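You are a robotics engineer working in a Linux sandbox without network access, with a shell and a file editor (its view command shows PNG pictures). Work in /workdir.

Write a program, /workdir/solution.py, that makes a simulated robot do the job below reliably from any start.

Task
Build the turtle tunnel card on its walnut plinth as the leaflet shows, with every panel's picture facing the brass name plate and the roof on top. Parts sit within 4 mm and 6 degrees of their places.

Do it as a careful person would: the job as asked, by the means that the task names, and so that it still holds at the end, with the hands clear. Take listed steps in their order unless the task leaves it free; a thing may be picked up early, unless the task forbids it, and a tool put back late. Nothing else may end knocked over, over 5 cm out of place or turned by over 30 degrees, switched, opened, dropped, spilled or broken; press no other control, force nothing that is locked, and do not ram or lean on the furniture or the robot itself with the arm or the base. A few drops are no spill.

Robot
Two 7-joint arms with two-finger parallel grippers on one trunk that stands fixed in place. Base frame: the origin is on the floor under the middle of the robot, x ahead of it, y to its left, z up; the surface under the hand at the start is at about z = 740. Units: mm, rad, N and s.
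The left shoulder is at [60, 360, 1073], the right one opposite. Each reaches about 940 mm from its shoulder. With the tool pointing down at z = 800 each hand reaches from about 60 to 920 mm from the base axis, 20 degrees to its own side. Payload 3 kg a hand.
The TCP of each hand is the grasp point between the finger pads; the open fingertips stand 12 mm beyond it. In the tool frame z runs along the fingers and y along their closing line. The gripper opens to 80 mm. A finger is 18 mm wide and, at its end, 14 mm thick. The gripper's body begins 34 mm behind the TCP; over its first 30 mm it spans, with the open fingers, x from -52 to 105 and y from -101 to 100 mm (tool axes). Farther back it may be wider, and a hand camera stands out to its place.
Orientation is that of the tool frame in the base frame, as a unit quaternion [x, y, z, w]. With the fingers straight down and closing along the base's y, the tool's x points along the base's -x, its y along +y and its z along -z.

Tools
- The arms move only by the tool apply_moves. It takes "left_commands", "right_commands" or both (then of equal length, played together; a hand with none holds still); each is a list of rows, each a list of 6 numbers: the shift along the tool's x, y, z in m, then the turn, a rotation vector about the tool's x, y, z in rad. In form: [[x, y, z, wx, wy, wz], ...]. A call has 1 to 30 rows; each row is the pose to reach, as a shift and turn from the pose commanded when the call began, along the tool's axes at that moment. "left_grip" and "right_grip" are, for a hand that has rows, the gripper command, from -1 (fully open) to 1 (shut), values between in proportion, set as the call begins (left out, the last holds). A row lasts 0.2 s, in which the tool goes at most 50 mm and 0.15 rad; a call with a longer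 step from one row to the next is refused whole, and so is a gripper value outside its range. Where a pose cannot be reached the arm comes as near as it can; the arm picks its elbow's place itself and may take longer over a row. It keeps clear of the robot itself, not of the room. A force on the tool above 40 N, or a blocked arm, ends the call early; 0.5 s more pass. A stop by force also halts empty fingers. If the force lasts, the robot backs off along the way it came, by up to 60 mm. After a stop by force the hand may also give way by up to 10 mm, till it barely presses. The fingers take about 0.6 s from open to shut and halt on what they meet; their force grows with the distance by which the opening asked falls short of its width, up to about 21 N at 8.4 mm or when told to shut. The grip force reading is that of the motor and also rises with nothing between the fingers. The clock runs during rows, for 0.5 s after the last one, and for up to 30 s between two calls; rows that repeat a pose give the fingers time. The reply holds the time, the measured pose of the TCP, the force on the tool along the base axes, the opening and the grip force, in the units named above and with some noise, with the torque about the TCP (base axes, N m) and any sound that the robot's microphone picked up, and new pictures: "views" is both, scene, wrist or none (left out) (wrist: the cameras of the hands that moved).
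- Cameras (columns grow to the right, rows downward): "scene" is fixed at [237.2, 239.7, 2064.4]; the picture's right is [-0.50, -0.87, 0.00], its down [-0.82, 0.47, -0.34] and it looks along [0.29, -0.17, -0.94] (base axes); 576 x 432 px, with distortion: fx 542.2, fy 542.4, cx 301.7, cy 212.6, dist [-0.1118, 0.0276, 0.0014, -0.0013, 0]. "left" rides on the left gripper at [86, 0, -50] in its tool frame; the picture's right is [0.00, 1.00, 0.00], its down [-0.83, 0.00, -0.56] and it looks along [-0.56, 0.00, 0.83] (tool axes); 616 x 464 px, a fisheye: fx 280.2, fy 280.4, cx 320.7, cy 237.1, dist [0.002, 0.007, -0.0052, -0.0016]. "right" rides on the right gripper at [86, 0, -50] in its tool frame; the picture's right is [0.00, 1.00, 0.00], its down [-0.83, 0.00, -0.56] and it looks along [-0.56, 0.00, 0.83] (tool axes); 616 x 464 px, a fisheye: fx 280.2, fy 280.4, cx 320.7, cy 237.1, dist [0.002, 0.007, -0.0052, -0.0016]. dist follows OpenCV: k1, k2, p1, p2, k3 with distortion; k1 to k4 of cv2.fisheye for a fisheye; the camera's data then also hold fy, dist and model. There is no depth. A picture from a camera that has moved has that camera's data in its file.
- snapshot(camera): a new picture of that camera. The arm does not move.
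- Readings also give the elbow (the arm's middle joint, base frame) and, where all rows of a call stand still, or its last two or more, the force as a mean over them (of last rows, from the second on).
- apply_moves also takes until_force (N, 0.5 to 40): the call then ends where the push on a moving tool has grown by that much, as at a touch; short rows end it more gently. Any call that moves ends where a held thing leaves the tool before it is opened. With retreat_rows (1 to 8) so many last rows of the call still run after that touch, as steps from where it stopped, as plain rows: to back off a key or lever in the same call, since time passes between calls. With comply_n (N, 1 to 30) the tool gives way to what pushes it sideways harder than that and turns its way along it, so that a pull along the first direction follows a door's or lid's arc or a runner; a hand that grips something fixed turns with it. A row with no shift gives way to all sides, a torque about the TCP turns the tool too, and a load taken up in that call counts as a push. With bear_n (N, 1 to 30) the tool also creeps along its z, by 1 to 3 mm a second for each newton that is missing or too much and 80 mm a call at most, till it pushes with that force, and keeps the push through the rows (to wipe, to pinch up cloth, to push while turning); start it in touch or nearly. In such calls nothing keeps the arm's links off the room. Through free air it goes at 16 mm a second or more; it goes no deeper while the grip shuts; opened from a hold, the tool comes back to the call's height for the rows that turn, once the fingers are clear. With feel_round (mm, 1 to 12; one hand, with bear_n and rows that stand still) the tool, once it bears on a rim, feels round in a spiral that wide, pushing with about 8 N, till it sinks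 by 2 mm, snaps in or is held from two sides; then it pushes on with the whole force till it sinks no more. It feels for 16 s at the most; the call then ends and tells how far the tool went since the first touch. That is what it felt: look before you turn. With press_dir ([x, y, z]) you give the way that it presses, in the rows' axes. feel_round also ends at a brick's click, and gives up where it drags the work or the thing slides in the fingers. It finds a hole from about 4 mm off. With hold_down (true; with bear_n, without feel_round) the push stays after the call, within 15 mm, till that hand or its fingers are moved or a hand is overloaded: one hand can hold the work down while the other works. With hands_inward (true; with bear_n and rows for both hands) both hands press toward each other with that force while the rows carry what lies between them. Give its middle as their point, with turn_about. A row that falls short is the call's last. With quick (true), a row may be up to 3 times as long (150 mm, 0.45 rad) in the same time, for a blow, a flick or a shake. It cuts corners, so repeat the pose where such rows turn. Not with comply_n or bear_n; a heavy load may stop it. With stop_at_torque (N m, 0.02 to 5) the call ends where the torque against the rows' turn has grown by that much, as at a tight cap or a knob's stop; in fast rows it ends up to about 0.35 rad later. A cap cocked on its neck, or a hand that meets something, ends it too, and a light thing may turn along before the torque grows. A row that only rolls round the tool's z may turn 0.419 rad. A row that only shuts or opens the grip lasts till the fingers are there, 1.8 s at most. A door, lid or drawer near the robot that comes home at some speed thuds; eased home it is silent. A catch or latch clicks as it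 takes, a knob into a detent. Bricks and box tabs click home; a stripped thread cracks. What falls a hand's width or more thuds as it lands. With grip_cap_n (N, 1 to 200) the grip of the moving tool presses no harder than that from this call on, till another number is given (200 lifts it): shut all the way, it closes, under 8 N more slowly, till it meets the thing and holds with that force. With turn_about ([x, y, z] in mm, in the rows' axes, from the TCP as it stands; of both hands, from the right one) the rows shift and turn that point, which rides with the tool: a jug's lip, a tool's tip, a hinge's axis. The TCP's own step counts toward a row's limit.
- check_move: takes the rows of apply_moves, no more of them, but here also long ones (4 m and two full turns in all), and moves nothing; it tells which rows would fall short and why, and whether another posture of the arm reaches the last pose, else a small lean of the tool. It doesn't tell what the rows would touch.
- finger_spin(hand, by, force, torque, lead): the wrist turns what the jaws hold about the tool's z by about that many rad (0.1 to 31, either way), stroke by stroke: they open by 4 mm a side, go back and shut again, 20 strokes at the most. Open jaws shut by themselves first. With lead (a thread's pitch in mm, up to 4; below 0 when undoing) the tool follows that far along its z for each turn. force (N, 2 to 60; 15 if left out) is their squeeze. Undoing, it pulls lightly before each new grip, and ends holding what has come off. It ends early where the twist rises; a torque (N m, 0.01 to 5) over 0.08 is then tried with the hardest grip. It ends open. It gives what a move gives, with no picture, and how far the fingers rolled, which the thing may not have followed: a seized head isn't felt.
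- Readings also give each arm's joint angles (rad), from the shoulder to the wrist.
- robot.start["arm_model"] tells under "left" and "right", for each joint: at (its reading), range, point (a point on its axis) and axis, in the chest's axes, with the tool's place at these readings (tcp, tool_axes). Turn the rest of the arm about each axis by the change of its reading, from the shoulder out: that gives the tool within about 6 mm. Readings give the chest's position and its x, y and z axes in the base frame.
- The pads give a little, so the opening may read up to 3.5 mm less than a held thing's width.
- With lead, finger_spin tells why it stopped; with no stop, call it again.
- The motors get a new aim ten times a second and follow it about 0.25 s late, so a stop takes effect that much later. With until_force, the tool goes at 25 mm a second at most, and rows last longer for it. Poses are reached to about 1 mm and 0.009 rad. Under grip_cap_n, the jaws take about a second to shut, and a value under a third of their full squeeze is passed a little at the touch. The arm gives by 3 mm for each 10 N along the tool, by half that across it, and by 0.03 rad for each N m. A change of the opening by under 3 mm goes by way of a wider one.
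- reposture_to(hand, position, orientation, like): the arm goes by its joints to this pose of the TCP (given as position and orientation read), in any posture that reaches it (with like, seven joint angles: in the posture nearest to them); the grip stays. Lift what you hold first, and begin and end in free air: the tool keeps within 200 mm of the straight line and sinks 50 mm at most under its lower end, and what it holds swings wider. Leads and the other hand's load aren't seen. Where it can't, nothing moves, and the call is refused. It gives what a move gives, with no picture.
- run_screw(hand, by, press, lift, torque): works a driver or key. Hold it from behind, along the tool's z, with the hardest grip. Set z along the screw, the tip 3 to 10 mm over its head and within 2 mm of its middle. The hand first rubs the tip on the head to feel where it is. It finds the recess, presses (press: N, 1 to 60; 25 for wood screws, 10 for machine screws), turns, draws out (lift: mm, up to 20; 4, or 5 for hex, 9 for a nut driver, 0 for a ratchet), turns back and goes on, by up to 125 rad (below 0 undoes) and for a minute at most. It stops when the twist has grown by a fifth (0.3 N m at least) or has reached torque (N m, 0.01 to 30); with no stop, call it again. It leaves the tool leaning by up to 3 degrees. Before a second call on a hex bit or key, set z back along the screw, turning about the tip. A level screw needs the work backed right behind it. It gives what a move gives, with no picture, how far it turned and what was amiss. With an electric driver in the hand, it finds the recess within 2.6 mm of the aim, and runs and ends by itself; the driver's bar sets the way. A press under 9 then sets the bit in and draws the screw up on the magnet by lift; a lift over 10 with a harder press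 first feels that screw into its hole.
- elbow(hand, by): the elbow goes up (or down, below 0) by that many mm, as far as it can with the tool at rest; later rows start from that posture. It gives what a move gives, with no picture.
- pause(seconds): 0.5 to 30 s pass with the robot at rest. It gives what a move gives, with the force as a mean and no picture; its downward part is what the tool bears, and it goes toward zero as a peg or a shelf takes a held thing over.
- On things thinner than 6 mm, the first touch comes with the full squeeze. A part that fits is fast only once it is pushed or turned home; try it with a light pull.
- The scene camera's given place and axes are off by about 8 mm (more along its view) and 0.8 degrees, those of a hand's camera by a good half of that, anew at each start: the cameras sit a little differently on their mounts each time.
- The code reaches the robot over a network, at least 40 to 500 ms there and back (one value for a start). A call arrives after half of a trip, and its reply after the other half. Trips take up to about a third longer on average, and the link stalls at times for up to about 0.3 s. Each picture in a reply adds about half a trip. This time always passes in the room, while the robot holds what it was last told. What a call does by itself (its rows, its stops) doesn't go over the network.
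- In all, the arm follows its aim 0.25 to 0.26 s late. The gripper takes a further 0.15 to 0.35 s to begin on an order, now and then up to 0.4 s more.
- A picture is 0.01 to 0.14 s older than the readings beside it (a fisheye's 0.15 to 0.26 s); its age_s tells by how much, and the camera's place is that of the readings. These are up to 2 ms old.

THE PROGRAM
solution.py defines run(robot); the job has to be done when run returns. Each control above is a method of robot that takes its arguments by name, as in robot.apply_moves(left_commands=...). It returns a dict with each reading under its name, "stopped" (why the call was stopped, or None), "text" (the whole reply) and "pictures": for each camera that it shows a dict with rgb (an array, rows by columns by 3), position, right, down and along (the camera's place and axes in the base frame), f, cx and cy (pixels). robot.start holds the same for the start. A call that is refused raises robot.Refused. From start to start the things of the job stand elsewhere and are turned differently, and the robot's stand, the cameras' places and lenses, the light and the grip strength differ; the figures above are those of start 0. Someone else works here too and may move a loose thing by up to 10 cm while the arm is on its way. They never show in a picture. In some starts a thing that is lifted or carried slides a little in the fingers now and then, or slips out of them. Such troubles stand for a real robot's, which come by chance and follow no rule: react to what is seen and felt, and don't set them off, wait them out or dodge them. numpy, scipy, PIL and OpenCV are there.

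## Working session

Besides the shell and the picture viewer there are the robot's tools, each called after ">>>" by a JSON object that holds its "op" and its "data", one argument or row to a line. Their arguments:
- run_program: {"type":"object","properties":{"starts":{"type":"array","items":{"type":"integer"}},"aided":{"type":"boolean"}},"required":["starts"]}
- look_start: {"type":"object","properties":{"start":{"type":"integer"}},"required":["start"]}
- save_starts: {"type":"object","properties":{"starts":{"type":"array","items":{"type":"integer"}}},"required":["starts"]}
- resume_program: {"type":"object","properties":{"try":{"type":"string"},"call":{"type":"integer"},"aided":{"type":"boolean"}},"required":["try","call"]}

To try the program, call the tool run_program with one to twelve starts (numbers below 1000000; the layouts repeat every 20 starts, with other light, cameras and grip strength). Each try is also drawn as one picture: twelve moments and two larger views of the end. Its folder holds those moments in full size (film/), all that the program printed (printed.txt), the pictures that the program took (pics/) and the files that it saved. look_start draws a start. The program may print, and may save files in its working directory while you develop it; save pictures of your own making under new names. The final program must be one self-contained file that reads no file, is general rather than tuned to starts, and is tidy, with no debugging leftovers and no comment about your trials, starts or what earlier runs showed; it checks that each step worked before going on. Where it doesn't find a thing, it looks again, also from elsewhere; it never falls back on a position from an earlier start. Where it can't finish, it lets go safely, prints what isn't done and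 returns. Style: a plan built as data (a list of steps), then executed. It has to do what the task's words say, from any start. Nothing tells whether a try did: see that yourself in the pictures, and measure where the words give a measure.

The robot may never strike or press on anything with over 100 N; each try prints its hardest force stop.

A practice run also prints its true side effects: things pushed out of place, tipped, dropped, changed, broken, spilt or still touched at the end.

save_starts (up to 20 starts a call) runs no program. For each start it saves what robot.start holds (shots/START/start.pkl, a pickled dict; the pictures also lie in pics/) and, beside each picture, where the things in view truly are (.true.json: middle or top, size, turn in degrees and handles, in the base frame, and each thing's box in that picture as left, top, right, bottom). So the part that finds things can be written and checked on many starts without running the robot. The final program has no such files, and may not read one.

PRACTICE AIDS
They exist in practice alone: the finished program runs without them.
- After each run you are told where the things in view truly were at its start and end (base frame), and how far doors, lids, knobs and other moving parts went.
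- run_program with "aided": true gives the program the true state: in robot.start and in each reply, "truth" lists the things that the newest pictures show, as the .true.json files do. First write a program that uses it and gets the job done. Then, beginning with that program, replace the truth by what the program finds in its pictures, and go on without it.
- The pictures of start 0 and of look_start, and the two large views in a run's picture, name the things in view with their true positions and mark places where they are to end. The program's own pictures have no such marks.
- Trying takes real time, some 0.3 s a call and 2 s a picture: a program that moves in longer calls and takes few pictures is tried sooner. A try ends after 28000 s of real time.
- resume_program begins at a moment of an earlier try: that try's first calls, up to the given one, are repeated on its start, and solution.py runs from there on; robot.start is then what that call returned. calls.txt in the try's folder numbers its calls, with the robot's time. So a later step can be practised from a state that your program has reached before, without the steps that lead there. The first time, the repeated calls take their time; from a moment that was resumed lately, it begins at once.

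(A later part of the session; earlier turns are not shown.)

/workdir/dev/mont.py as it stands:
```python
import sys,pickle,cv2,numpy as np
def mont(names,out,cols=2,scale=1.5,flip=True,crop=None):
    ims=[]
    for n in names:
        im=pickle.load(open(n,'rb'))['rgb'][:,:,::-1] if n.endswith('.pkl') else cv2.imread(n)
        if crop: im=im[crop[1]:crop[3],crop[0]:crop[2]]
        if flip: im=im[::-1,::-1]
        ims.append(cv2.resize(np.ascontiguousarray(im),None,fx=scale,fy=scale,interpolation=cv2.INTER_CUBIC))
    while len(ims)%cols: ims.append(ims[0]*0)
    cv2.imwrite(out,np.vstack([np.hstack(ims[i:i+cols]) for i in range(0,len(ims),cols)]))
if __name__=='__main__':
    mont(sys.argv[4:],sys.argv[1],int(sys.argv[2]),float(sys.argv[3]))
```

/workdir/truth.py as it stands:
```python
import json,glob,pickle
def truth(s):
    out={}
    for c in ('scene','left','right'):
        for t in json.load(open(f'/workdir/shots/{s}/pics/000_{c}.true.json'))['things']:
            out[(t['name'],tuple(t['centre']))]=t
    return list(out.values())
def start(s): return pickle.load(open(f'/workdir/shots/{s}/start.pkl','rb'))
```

View /tmp/m.png

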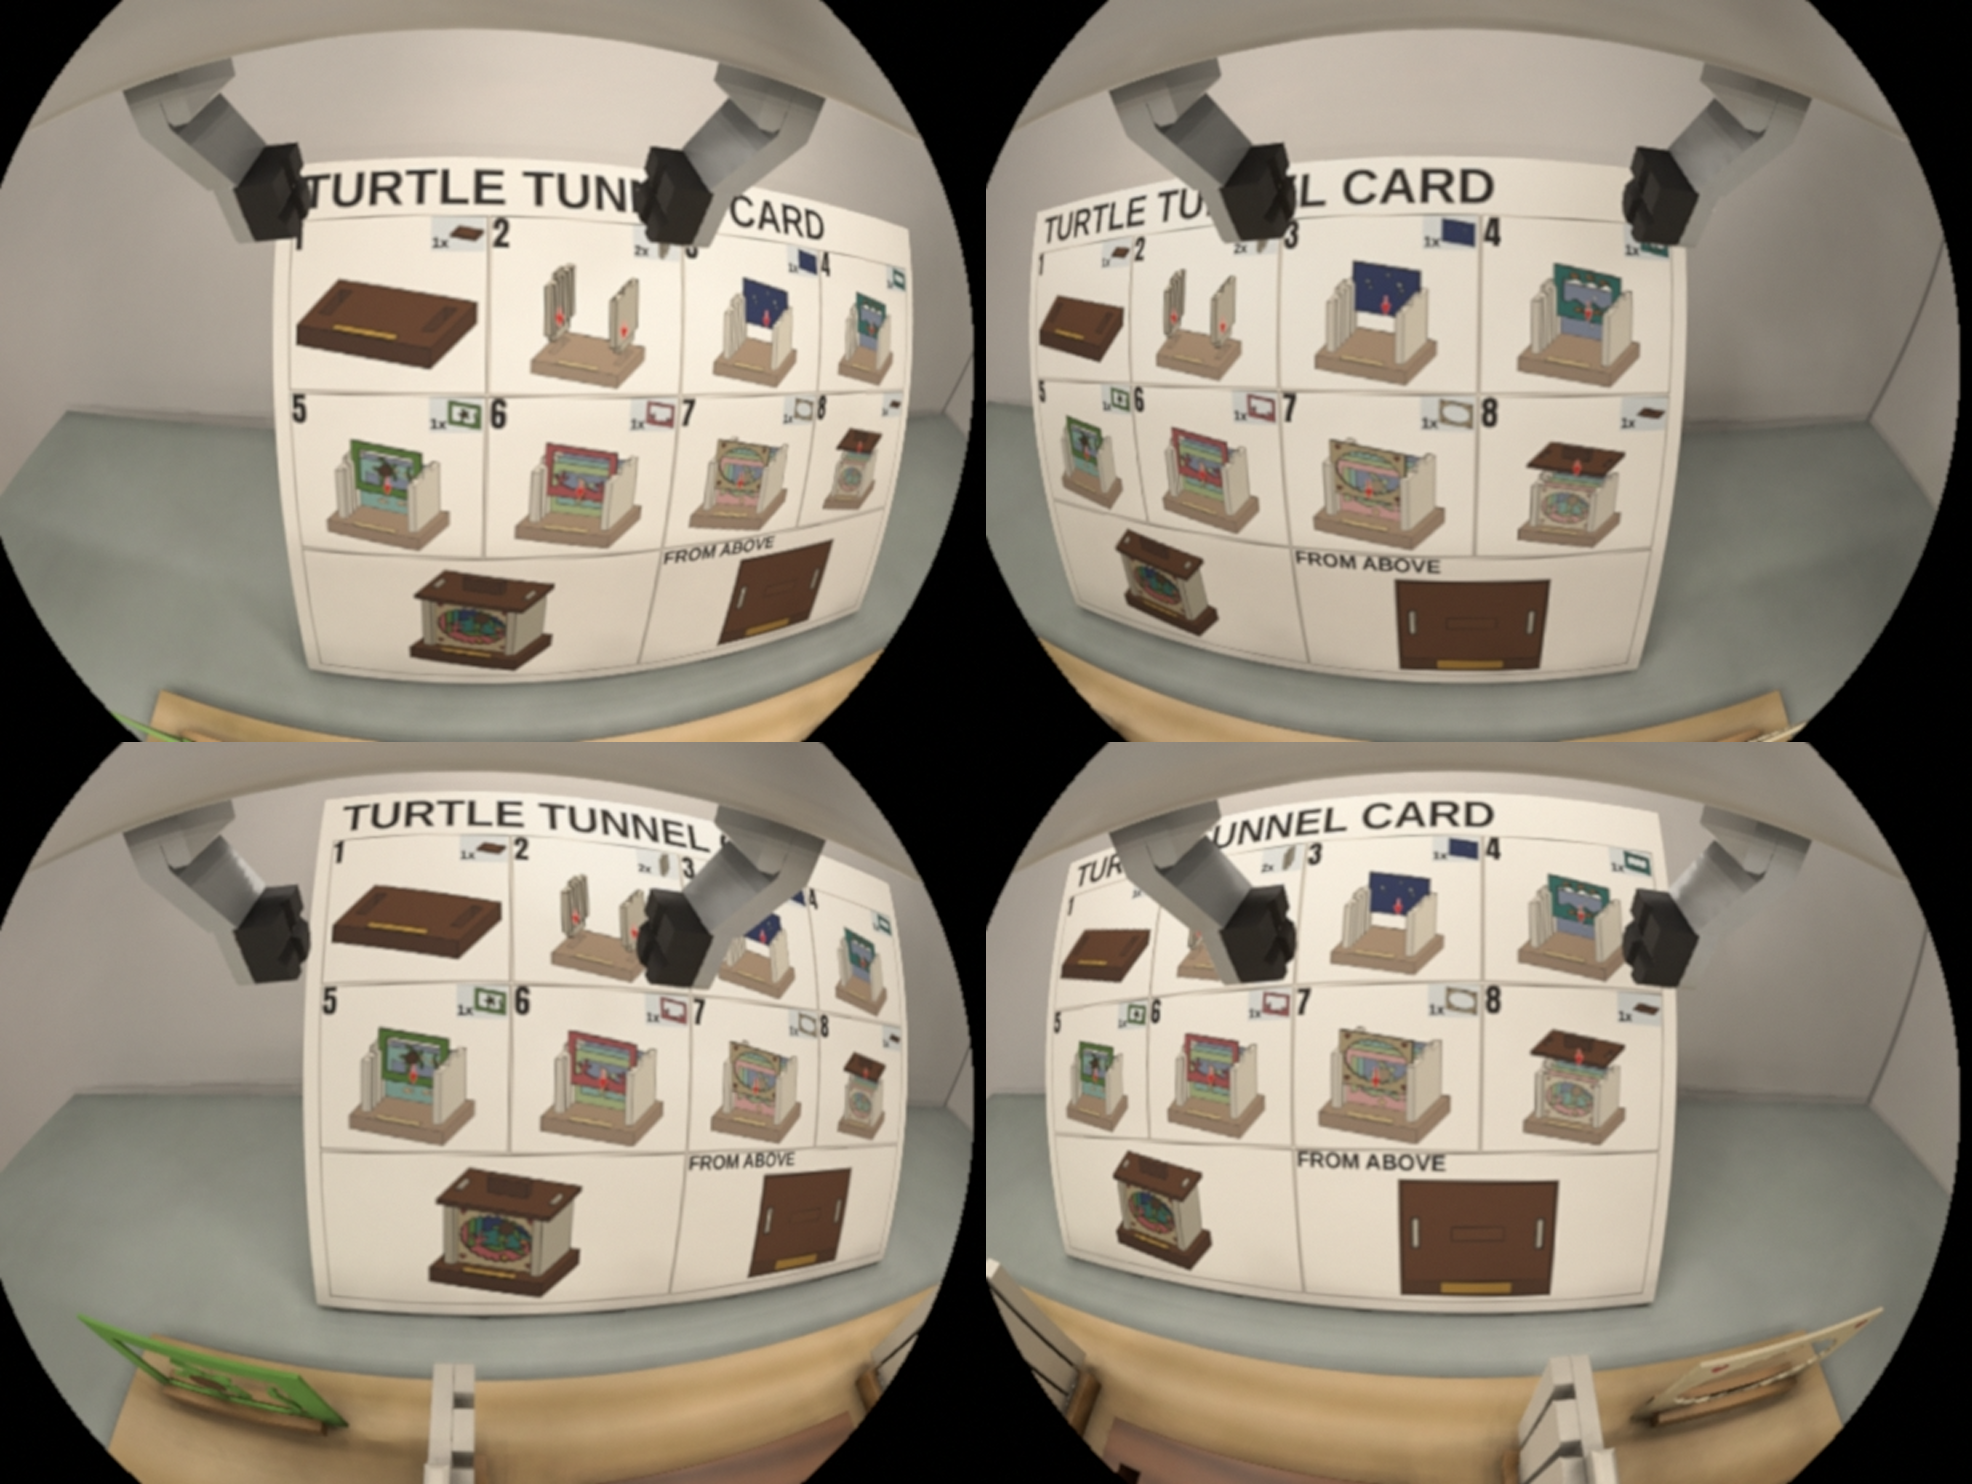

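```bash
cd /workdir/runs/004_start0; python3 /workdir/dev/mont.py /tmp/m.png 2 1.6 a1.pkl a2.pkl a4.pkl a5.pkl;  python3 /workdir/dev/mont.py /tmp/m2.png 3 1.1 a6.pkl a7.pkl a10.pkl r0.pkl r1.pkl r2.pkl
```

```text
(no output)
```

View /tmp/m.png

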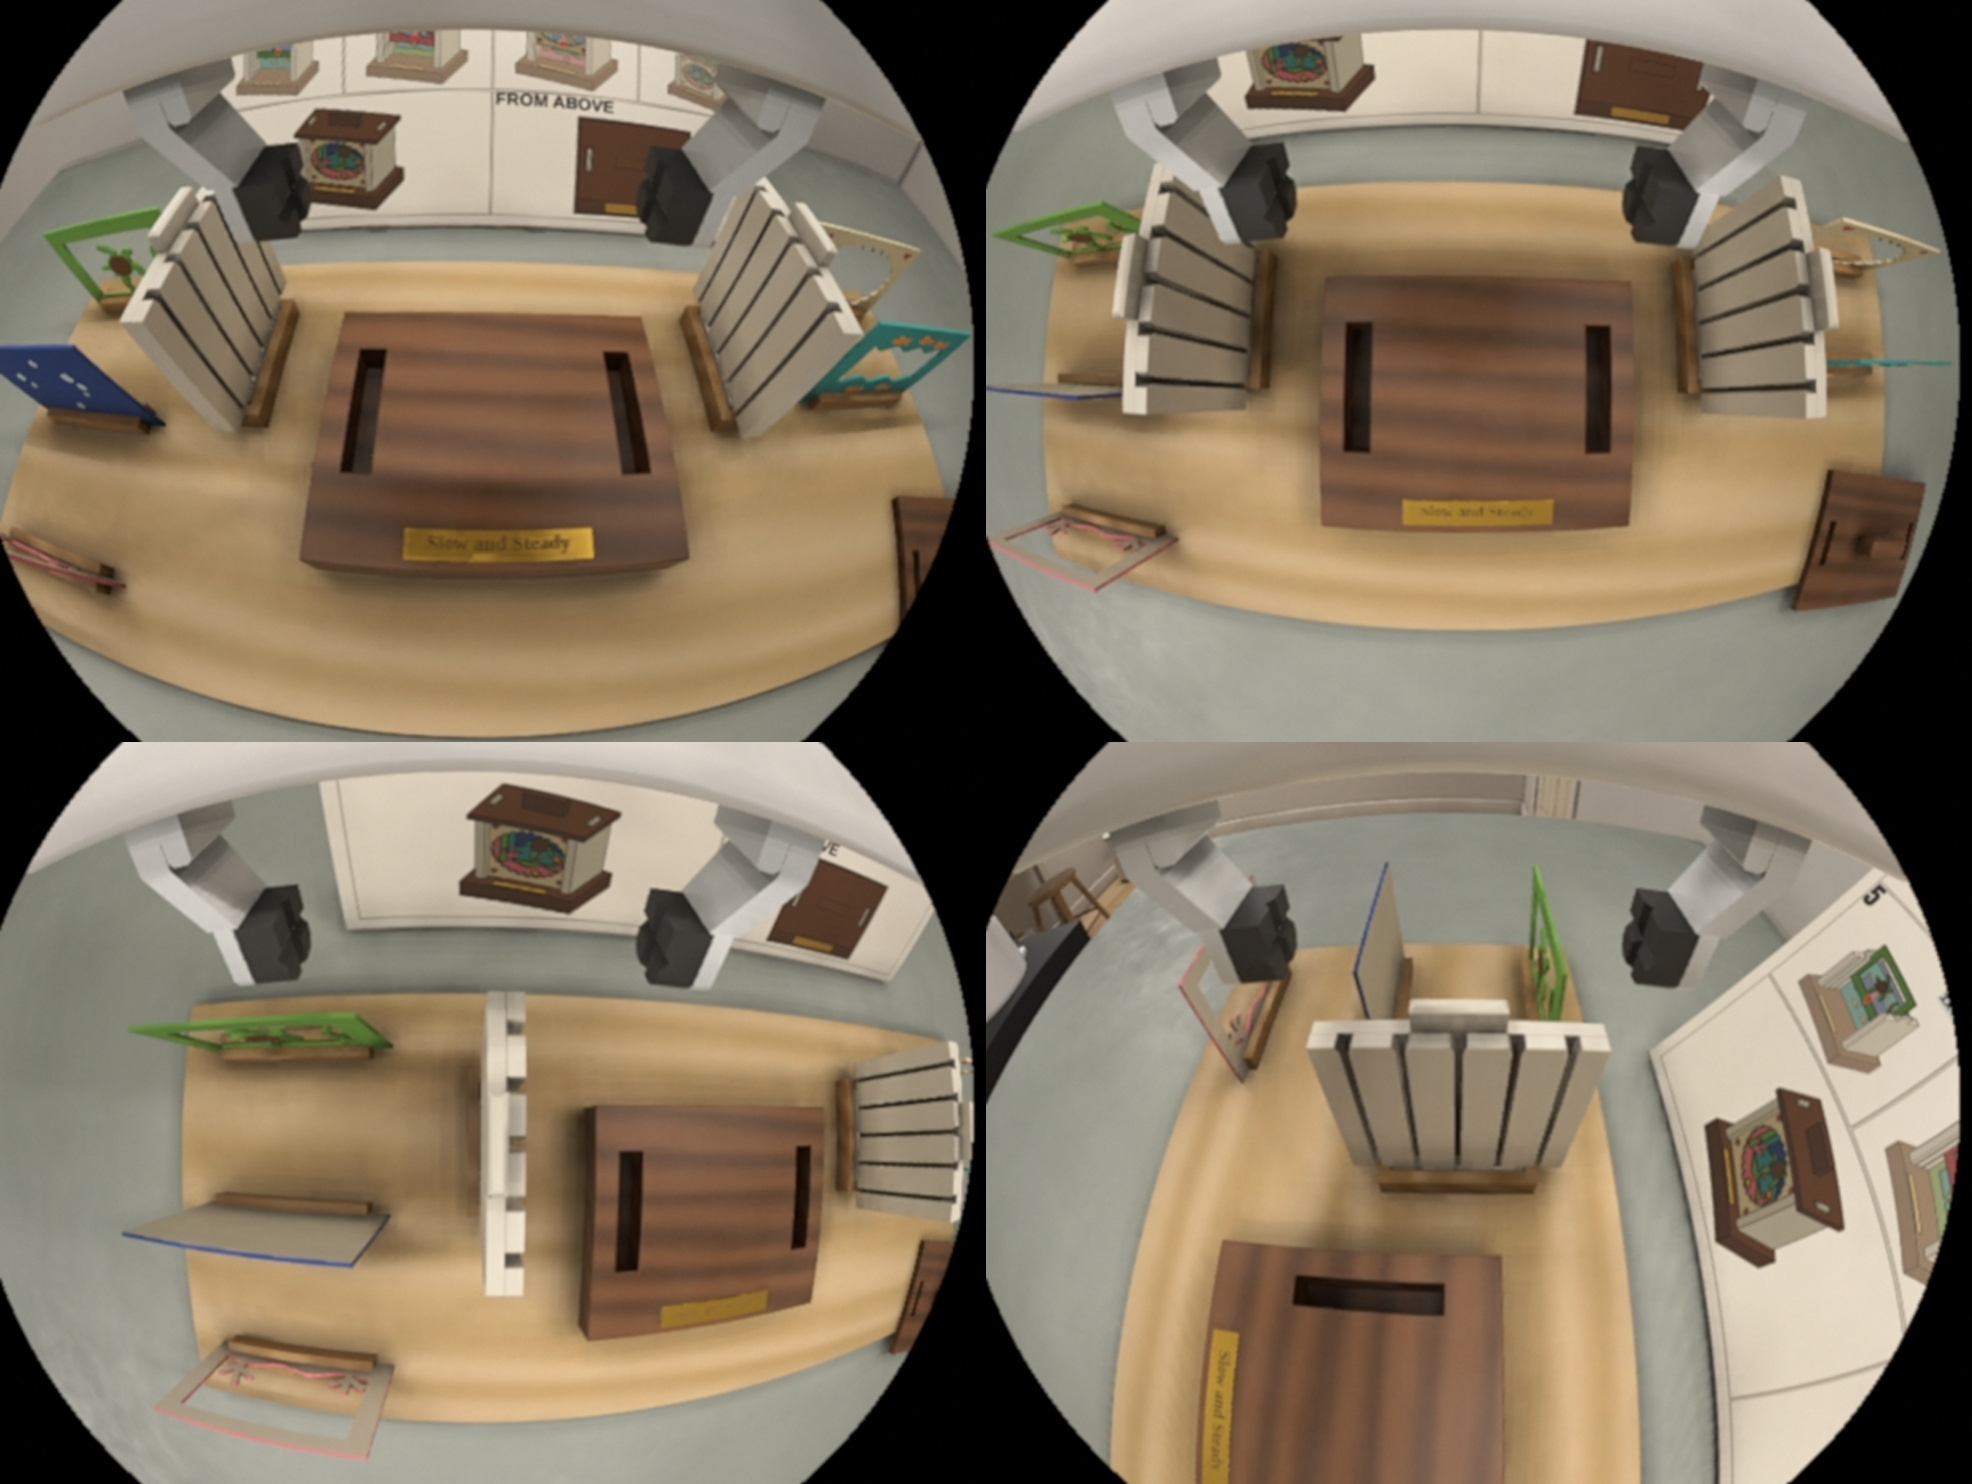

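View /tmp/m2.png

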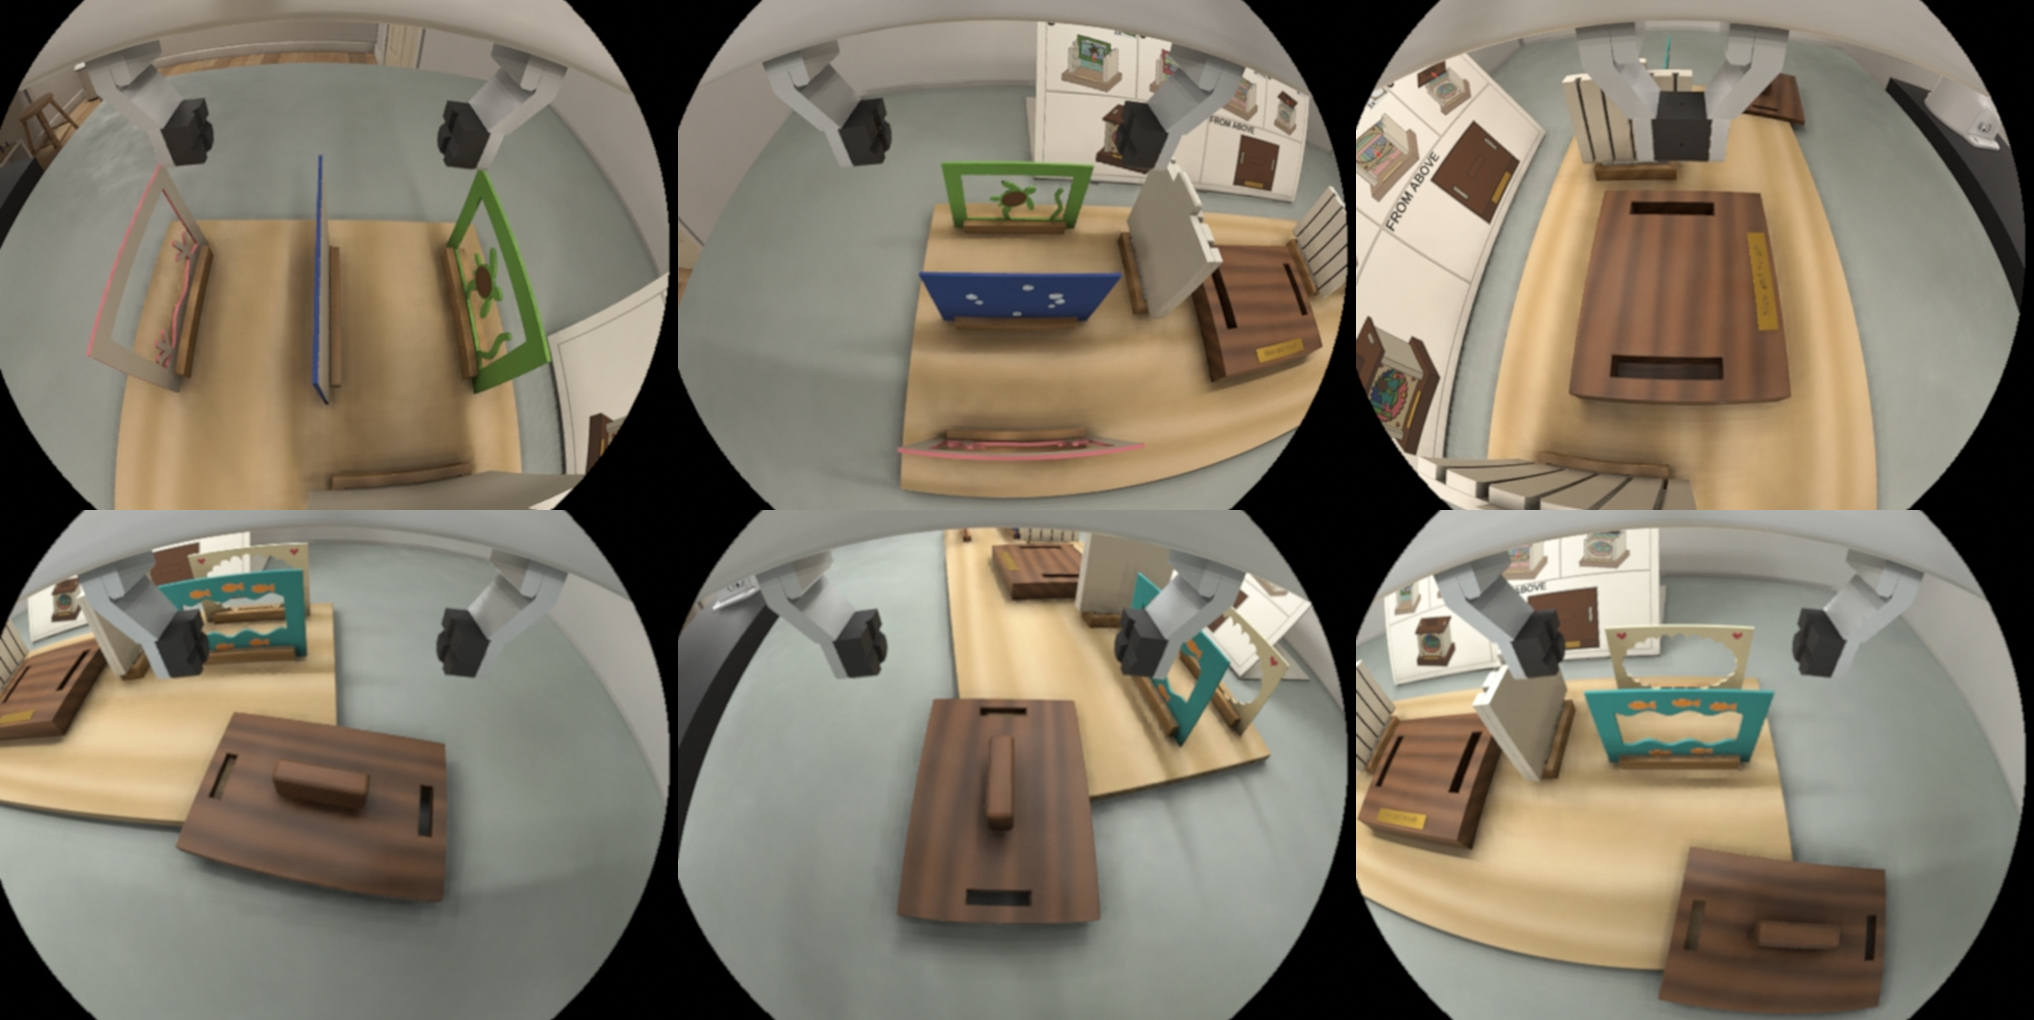

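```bash
cd /workdir; cat > dev/vis.py <<'E'
import numpy as np, cv2, pickle
from scipy.spatial.transform import Rotation as Rot
from scipy.optimize import least_squares
from scipy.ndimage import map_coordinates
def load(n): return pickle.load(open(n,'rb'))
def campose(pic,c=None):
    R=np.array([pic['right'],pic['down'],pic['along']],float).T
    u,_,v=np.linalg.svd(R); R=u@v
    p=np.array(pic['position'],float)
    if c is not None:
        p=p+R@c[:3]; R=R@Rot.from_rotvec(c[3:6]/100).as_matrix()
    return p,R
def proj(pic,P,c=None):
    p,R=campose(pic,c)
    q=(np.asarray(P,float)-p)@R
    k=pic['dist']
    if pic['model']=='fisheye':
        r=np.hypot(q[...,0],q[...,1])+1e-9; t=np.arctan2(r,q[...,2]); t2=t*t
        s=t*(1+t2*(k[0]+t2*(k[1]+t2*(k[2]+t2*k[3]))))/r
        x,y=q[...,0]*s,q[...,1]*s
    else:
        a,b=q[...,0]/q[...,2],q[...,1]/q[...,2]; r2=a*a+b*b; s=1+r2*(k[0]+r2*(k[1]+r2*k[4]))
        x=a*s+2*k[2]*a*b+k[3]*(r2+2*a*a); y=b*s+k[2]*(r2+2*b*b)+2*k[3]*a*b
    g=np.zeros(4) if c is None or len(c)<10 else c[6:10]
    return np.stack([pic['cx']+g[2]+(pic['f']+g[0])*x,pic['cy']+g[3]+(pic['fy']+g[1])*y],-1)
def ortho(pic,o,u,v,w,h,s,c=None):
    a,b=np.meshgrid(np.arange(-w/2*s,w/2*s+1)/s,np.arange(-h/2*s,h/2*s+1)/s)
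    P=np.array(o)+a[...,None]*np.array(u)+b[...,None]*np.array(v)
    uv=proj(pic,P,c).astype(np.float32)
    return cv2.remap(pic['rgb'],uv[...,0],uv[...,1],cv2.INTER_CUBIC)
def grid(im,w,h,s,step=10):
    im=np.ascontiguousarray(im)
    for a in np.arange(-(w//2//step)*step,w/2,step):
        x=int((a+w/2)*s); cv2.line(im,(x,0),(x,8),(255,0,0),1); cv2.putText(im,str(int(a)),(x-8,20),0,.35,(255,0,0))
    for a in np.arange(-(h//2//step)*step,h/2,step):
        x=int((a+h/2)*s); cv2.line(im,(0,x),(8,x),(255,0,0),1); cv2.putText(im,str(int(a)),(10,x+4),0,.35,(255,0,0))
    return im
def save(n,im): cv2.imwrite(n,im[:,:,::-1])
E
cd runs/004_start0; python3 -c "
import sys; sys.path.insert(0,'/workdir/dev')
from vis import *
for n in ['a0','a1','a2','a5','a9','r0','r1']:
    p=load(n+'.pkl'); c,R=campose(p); print(n,np.round(p['R'].T@(c-p['tcp']),2),np.round((p['R'].T@R).T.ravel(),4),p['age_s'])
ims=[grid(ortho(load(n+'.pkl'),[629,30,775],[0,-1,0],[-1,0,0],180,150,4),180,150,4) for n in ['a1','a2','a5','a9']]
save('/tmp/m.png',np.vstack([np.hstack(ims[:2]),np.hstack(ims[2:])]))
"
```

```text
a0 [ 85.8    0.84 -49.8 ] [ 1.100e-03  1.000e+00  5.000e-04 -8.273e-01  1.200e-03 -5.618e-01
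 -5.618e-01  2.000e-04  8.273e-01] 0.24
a1 [ 85.4    0.84 -49.9 ] [ 1.100e-03  1.000e+00  3.000e-04 -8.273e-01  1.000e-03 -5.617e-01
 -5.617e-01  4.000e-04  8.273e-01] 0.232
a2 [ 85.77   0.76 -50.11] [ 2.000e-03  1.000e+00  5.000e-04 -8.272e-01  1.900e-03 -5.619e-01
 -5.619e-01  7.000e-04  8.272e-01] 0.233
a5 [ 85.31  -0.43 -49.84] [ 1.000e-03  1.000e+00  3.000e-04 -8.270e-01  1.000e-03 -5.622e-01
 -5.622e-01  3.000e-04  8.270e-01] 0.236
a9 [ 87.17   0.38 -49.78] [ 2.900e-03  1.000e+00  9.000e-04 -8.263e-01  2.900e-03 -5.632e-01
 -5.632e-01  9.000e-04  8.263e-01] 0.241
r0 [ 86.1   0.  -50.2] [ 2.400e-03  1.000e+00  1.000e-04 -8.271e-01  2.000e-03 -5.620e-01
 -5.620e-01  1.300e-03  8.271e-01] 0.239
r1 [ 86.04   0.29 -49.94] [-6.000e-04  1.000e+00  1.000e-03 -8.271e-01  0.000e+00 -5.621e-01
 -5.621e-01 -1.100e-03  8.271e-01] 0.239
```

View /tmp/m.png

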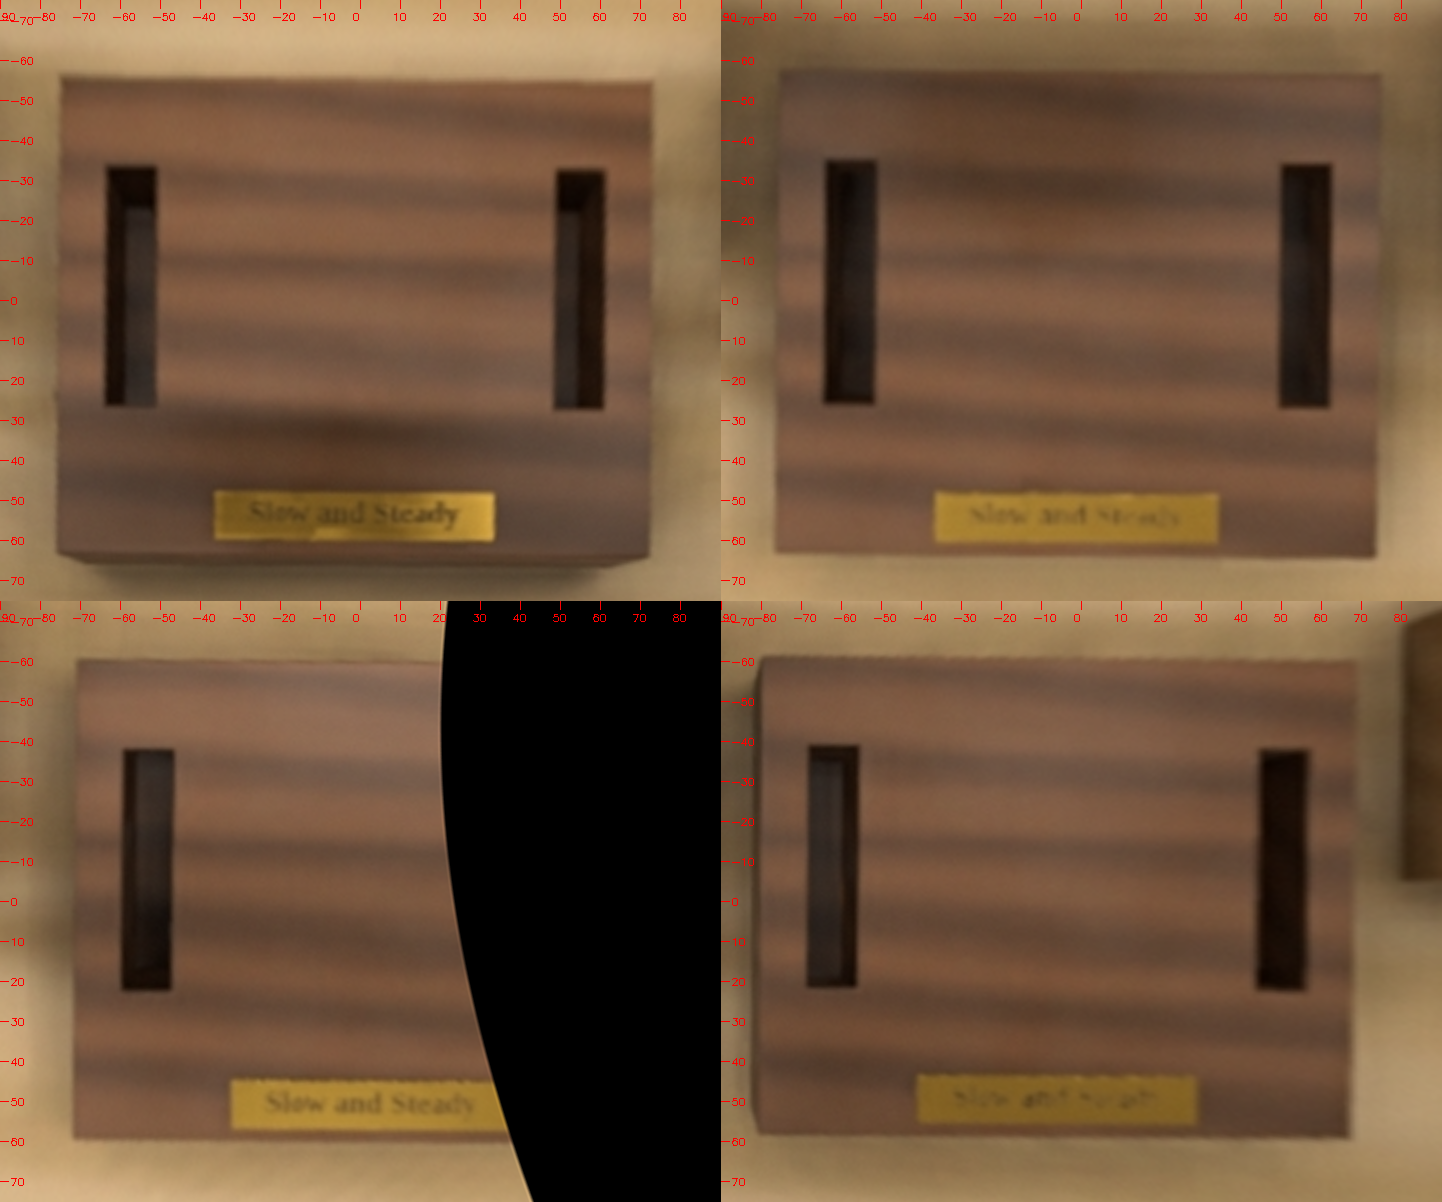

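```bash
cd /workdir; cat >> dev/vis.py <<'E'

def rect(cx,cy,z,sx,sy,pol):
    """edges (a,b,inward,pol)"""
    c=[np.array([cx+i*sx/2,cy+j*sy/2,z]) for i,j in ((-1,-1),(1,-1),(1,1),(-1,1))]
    n=[(0,1,0),(-1,0,0),(0,-1,0),(1,0,0)]
    return [(c[k],c[(k+1)%4],np.array(n[k],float),pol) for k in range(4)]
def samples(edges,ns):
    P=[];T=[];N=[];S=[];I=[]
    for k,((a,b,n,pol),m) in enumerate(zip(edges,ns)):
        a=np.array(a,float);b=np.array(b,float);L=np.linalg.norm(b-a)
        mg=min(1.5/L,0.35)
        t=mg+(1-2*mg)*(np.arange(m)+.5)/m
        P.append(a+t[:,None]*(b-a));T.append(np.tile((b-a)/L,(m,1)));N.append(np.tile(n,(m,1)));S+=[pol]*m;I+=[k]*m
    return np.vstack(P),np.vstack(T),np.vstack(N),np.array(S),np.array(I)
def measure(pic,P,T,N,S,c,rad,thr=4):
    if 'img' not in pic: pic['img']=cv2.GaussianBlur(pic['rgb'].astype(np.float32),(0,0),0.6)
    uv=proj(pic,P,c); t=proj(pic,P+T*.5,c)-uv; t/=np.linalg.norm(t,axis=1)[:,None]
    n=np.stack([-t[:,1],t[:,0]],1); n*=np.sign(((proj(pic,P+N*.5,c)-uv)*n).sum(1))[:,None]
    s=np.arange(-rad-1,rad+1.01,.25)
    prof=0
    for d in (-1,0,1):
        q=(uv[:,None]+d*t[:,None]+s[None,:,None]*n[:,None]).astype(np.float32)
        prof=prof+cv2.remap(pic['img'],q[...,0],q[...,1],cv2.INTER_CUBIC)/3
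    g=(prof[:,4:]-prof[:,:-4]); s=s[2:-2]
    m=np.sqrt((g**2).mean(2)); m=np.where((S[:,None]!=0)&(g.sum(2)*S[:,None]<0),0,m)
    pk=(m[:,1:-1]>=m[:,:-2])&(m[:,1:-1]>m[:,2:])
    sc=np.where(pk,m[:,1:-1]*np.exp(-.5*(s[1:-1]/rad)**2),0)
    j=sc.argmax(1)+1; i=np.arange(len(j))
    a,b,cc=m[i,j-1],m[i,j],m[i,j+1]
    off=s[j]+.25*.5*(a-cc)/np.minimum(a-2*b+cc,-1e-6)
    ok=(sc.max(1)>0)&(b>thr)&(uv[:,0]>5)&(uv[:,1]>5)&(uv[:,0]<pic['rgb'].shape[1]-5)&(uv[:,1]<pic['rgb'].shape[0]-5)&(np.hypot(uv[:,0]-pic['cx'],uv[:,1]-pic['cy'])<295)
    return uv+off[:,None]*n,n,ok
def xf(edges,pose):
    R=Rot.from_rotvec(np.array(pose[3:6])/100).as_matrix(); p=np.array(pose[:3])
    return [(R@np.array(a,float)+p,R@np.array(b,float)+p,R@np.array(n,float),s) for a,b,n,s in edges]
def fit(pics,model,x0,sig,rads=(12,8,5,3,2,2),quiet=False):
    """model(x,pic)->(edges,cam)"""
    keys=list(x0); sizes=[np.size(x0[k]) for k in keys]
    v0=np.concatenate([np.atleast_1d(x0[k]).astype(float) for k in keys]); sg=np.concatenate([np.broadcast_to(sig.get(k,2.),n) for k,n in zip(keys,sizes)])
    def un(v):
        o={};i=0
        for k,n in zip(keys,sizes): o[k]=v[i] if np.ndim(x0[k])==0 else v[i:i+n]; i+=n
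        return o
    v=v0.copy()
    for rad in rads:
        obs=[]
        for pic in pics:
            e,c=model(un(v),pic); ns=[max(1,int(np.linalg.norm(np.array(b)-a)/3)) for a,b,_,_ in e]
            P,T,N,S,I=samples(e,ns); q,n,ok=measure(pic,P,T,N,S,c,rad); obs.append((ns,q,n,ok,I))
        def res(v,split=False):
            r=[]
            for pic,(ns,q,n,ok,I) in zip(pics,obs):
                e,c=model(un(v),pic); r.append((((proj(pic,samples(e,ns)[0],c)-q)*n).sum(1))[ok])
            return r if split else np.concatenate(r)
        r=res(v); J=np.stack([(res(v+1e-3*np.eye(len(v))[k])-r)/1e-3 for k in range(len(v))],1)
        d=np.zeros(len(v))
        for it in range(15):
            w=1/(1+((r+J@d)/(rad/6))**2)/0.5**2
            H=J.T@(J*w[:,None])+np.diag(1/sg**2)
            d=-np.linalg.solve(H,J.T@(w*r)+(v-v0)/sg**2)
        v=v+d
    rs=res(v,True); sd=un(np.sqrt(np.diag(np.linalg.inv(H)))); x=un(v)
    if not quiet:
        print('med',[round(float(np.median(abs(r))),2) for r in rs],[len(r) for r in rs])
        for k in keys: print(k,np.round(x[k],2),'+-',np.round(sd[k],2))
    return x,rs,obs
def overlay(pic,edges,c,s=3,crop=None):
    im=cv2.resize(pic['rgb'],None,fx=s,fy=s,interpolation=cv2.INTER_CUBIC)
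    P=samples(edges,[max(1,int(np.linalg.norm(np.array(b)-a)/1.5)) for a,b,_,_ in edges])[0]
    for u in proj(pic,P,c): cv2.circle(im,tuple(np.round(((u+.5)*s-.5)*8).astype(int)),6,(255,0,255),-1,cv2.LINE_AA,3)
    if crop: im=im[crop[1]*s:crop[3]*s,crop[0]*s:crop[2]*s]
    return im[::-1,::-1]
E
cat > dev/fit1.py <<'E'
import sys; sys.path.insert(0,'/workdir/dev')
from vis import *
np.set_printoptions(suppress=True,linewidth=150)
names=['a0','a1','a2','a3','a4','a5','a9','a10']
pics=[load(f'/workdir/runs/004_start0/{n}.pkl') for n in names]
def model(x,pic):
    e=rect(x['ox'],0,0,x['sx'],150,-1)+rect(0,x['sy'],0,x['sl'],x['sw'],-1)+rect(0,-x['sy'],0,x['sl'],x['sw'],-1)+rect(x['px'],0,x['pz'],x['pw'],x['pl'],1)
    return xf(e,x['pose']),x['cam']
x0=dict(pose=[637,30,775,0,0,0],cam=[0,-3,2,0,0,0,0,0,0,0],ox=-8.,sx=120.,sy=56.5,sl=60.6,sw=12.6,px=-58.,pz=.5,pw=12.,pl=70.)
if __name__=='__main__':
  for isg in (1e-4,3):
    x,rs,obs=fit(pics,model,x0,dict(pose=[10,10,10,1e-4,1e-4,5],cam=[5,5,5,1,1,1]+[isg]*4))
E
python3 dev/fit1.py; python3 -c "
from truth import *
import numpy as np
for s in range(8):
    d=start(s)
    for h in ('left','right'):
        p=d['pictures'][h]; print(s,h,np.round(p['position']-d[h+'_position']-[-86,0,50],2),p['right'],p['along'],d[h+'_orientation'],p['f'],p['cx'],p['cy'])
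"
```

```text
med [0.13, 0.17, 0.13, 0.14, 0.14, 0.12, 0.12, 0.09] [267, 271, 284, 246, 287, 178, 285, 286]
pose [637.21  30.96 773.9   -0.    -0.    -0.06] +- [0.04 0.03 0.07 0.   0.   0.04]
cam [ 0.25  3.26  2.28 -0.26 -0.08 -0.83 -0.   -0.   -0.    0.  ] +- [0.08 0.1  0.07 0.05 0.04 0.03 0.   0.   0.   0.  ]
ox -7.41 +- 0.04
sx 120.81 +- 0.05
sy 56.6 +- 0.02
sl 60.71 +- 0.08
sw 12.69 +- 0.04
px -57.86 +- 0.05
pz 1.48 +- 0.1
pw 11.97 +- 0.04
pl 69.97 +- 0.14
med [0.13, 0.17, 0.13, 0.13, 0.15, 0.12, 0.12, 0.1] [267, 271, 284, 246, 287, 178, 285, 287]
pose [637.22  30.96 773.91  -0.    -0.    -0.04] +- [0.05 0.03 0.08 0.   0.   0.04]
cam [ 0.12  3.23  2.54 -0.32 -0.17 -0.85 -0.36 -0.35 -0.43  0.11] +- [0.13 0.15 0.24 0.13 0.21 0.04 0.32 0.32 0.63 0.41]
ox -7.42 +- 0.04
sx 120.81 +- 0.06
sy 56.59 +- 0.02
sl 60.71 +- 0.08
sw 12.69 +- 0.04
px -57.87 +- 0.05
pz 1.48 +- 0.1
pw 11.98 +- 0.04
pl 69.95 +- 0.14
0 left [ 0.2  0.9 -0.1] [-2.3e-03  1.0e+00 -4.0e-04] [ 0.5619  0.0009 -0.8273] [0.0, 1.0, 0.0, 0.0] 280.2 320.7 237.1
0 right [-0.1  0.   0.1] [-2.4e-03  1.0e+00 -3.0e-04] [ 0.5617  0.0011 -0.8273] [0.0, 1.0, 0.0, 0.0] 280.2 320.7 237.1
1 left [ 0.7  0.6 -0.3] [ 1.4e-03  1.0e+00 -1.0e-04] [ 0.5623 -0.0009 -0.8269] [0.0, 1.0, 0.0, 0.0] 280.2 320.7 237.1
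1 right [-0.2 -0.1  0.1] [ 1.5e-03  1.0e+00 -3.0e-04] [ 0.5623 -0.0011 -0.8269] [0.0, 1.0, 0.0, 0.0] 280.2 320.7 237.1
2 left [ 0.   1.1 -0.3] [-0.e+00  1.e+00  6.e-04] [ 5.623e-01  5.000e-04 -8.269e-01] [0.0, 1.0, 0.0, 0.0] 280.2 320.7 237.1
2 right [-0.1  0.2  0.2] [0.e+00 1.e+00 6.e-04] [ 5.624e-01  5.000e-04 -8.269e-01] [0.0, 1.0, 0.0, 0.0] 280.2 320.7 237.1
3 left [-1.1 -0.3 -0.2] [-0.      1.     -0.0023] [ 0.5603 -0.0019 -0.8283] [0.0, 1.0, 0.0, 0.0] 280.2 320.7 237.1
3 right [-0.2 -0.2  0.1] [-1.0e-04  1.0e+00 -2.2e-03] [ 0.5603 -0.0018 -0.8283] [0.0, 1.0, 0.0, 0.0] 280.2 320.7 237.1
4 left [-0.1  0.5 -0.1] [ 0.0015  1.     -0.0014] [ 0.5615 -0.002  -0.8274] [0.0, 1.0, 0.0, 0.0] 280.2 320.7 237.1
4 right [0.  0.4 0.1] [ 0.0015  1.     -0.0013] [ 0.5621 -0.0019 -0.8271] [0.0, 1.0, 0.0, 0.0] 280.2 320.7 237.1
5 left [ 0.8 -0.7 -0.2] [ 1.e-04  1.e+00 -8.e-04] [ 5.623e-01 -8.000e-04 -8.269e-01] [0.0, 1.0, 0.0, 0.0] 280.2 320.7 237.1
5 right [ 0.2 -0.1  0.1] [-2.0e-04  1.0e+00 -1.1e-03] [ 5.622e-01 -8.000e-04 -8.270e-01] [0.0, 1.0, 0.0, 0.0] 280.2 320.7 237.1
6 left [-0.7 -0.7 -0.1] [-0.0013  1.      0.0019] [ 0.5633  0.0023 -0.8263] [0.0, 1.0, 0.0, 0.0] 280.2 320.7 237.1
6 right [-0.1 -0.3  0. ] [-0.001   1.      0.0017] [ 0.5636  0.0021 -0.8261] [0.0, 1.0, 0.0, 0.0] 280.2 320.7 237.1
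7 left [-0.7  0.2  0. ] [-2.1e-03  1.0e+00  6.0e-04] [ 0.5623  0.0018 -0.8269] [0.0, 1.0, 0.0, 0.0] 280.2 320.7 237.1
7 right [-0.4 -0.2  0. ] [-1.6e-03  1.0e+00  7.0e-04] [ 0.5624  0.0015 -0.8269] [0.0, 1.0, 0.0, 0.0] 280.2 320.7 237.1
```

```bash
cd /workdir/runs/004_start0; python3 -c "
import sys; sys.path.insert(0,'/workdir/dev')
from vis import *
c=np.array([ 0.25 , 3.26 , 2.28 ,-0.26 ,-0.08 ,-0.83])
s=12
a=grid(ortho(load('a4.pkl'),[672.3,154.9,849],[1,0,0],[0,-1,0],110,24,s,c),110,24,s,5)
a2=grid(ortho(load('a4.pkl'),[672.3,154.9,859],[1,0,0],[0,-1,0],110,24,s,c),110,24,s,5)
b=grid(ortho(load('a5.pkl'),[672.3,154.9,849],[1,0,0],[0,-1,0],110,30,s,c),110,30,s,5)
d=grid(ortho(load('a5.pkl'),[672.3,148.9,840],[1,0,0],[0,0,-1],110,50,s,c),110,50,s,5)
save('/tmp/m.png',np.vstack([a,a2,b,d]))
"
```

```text
(no output)
```

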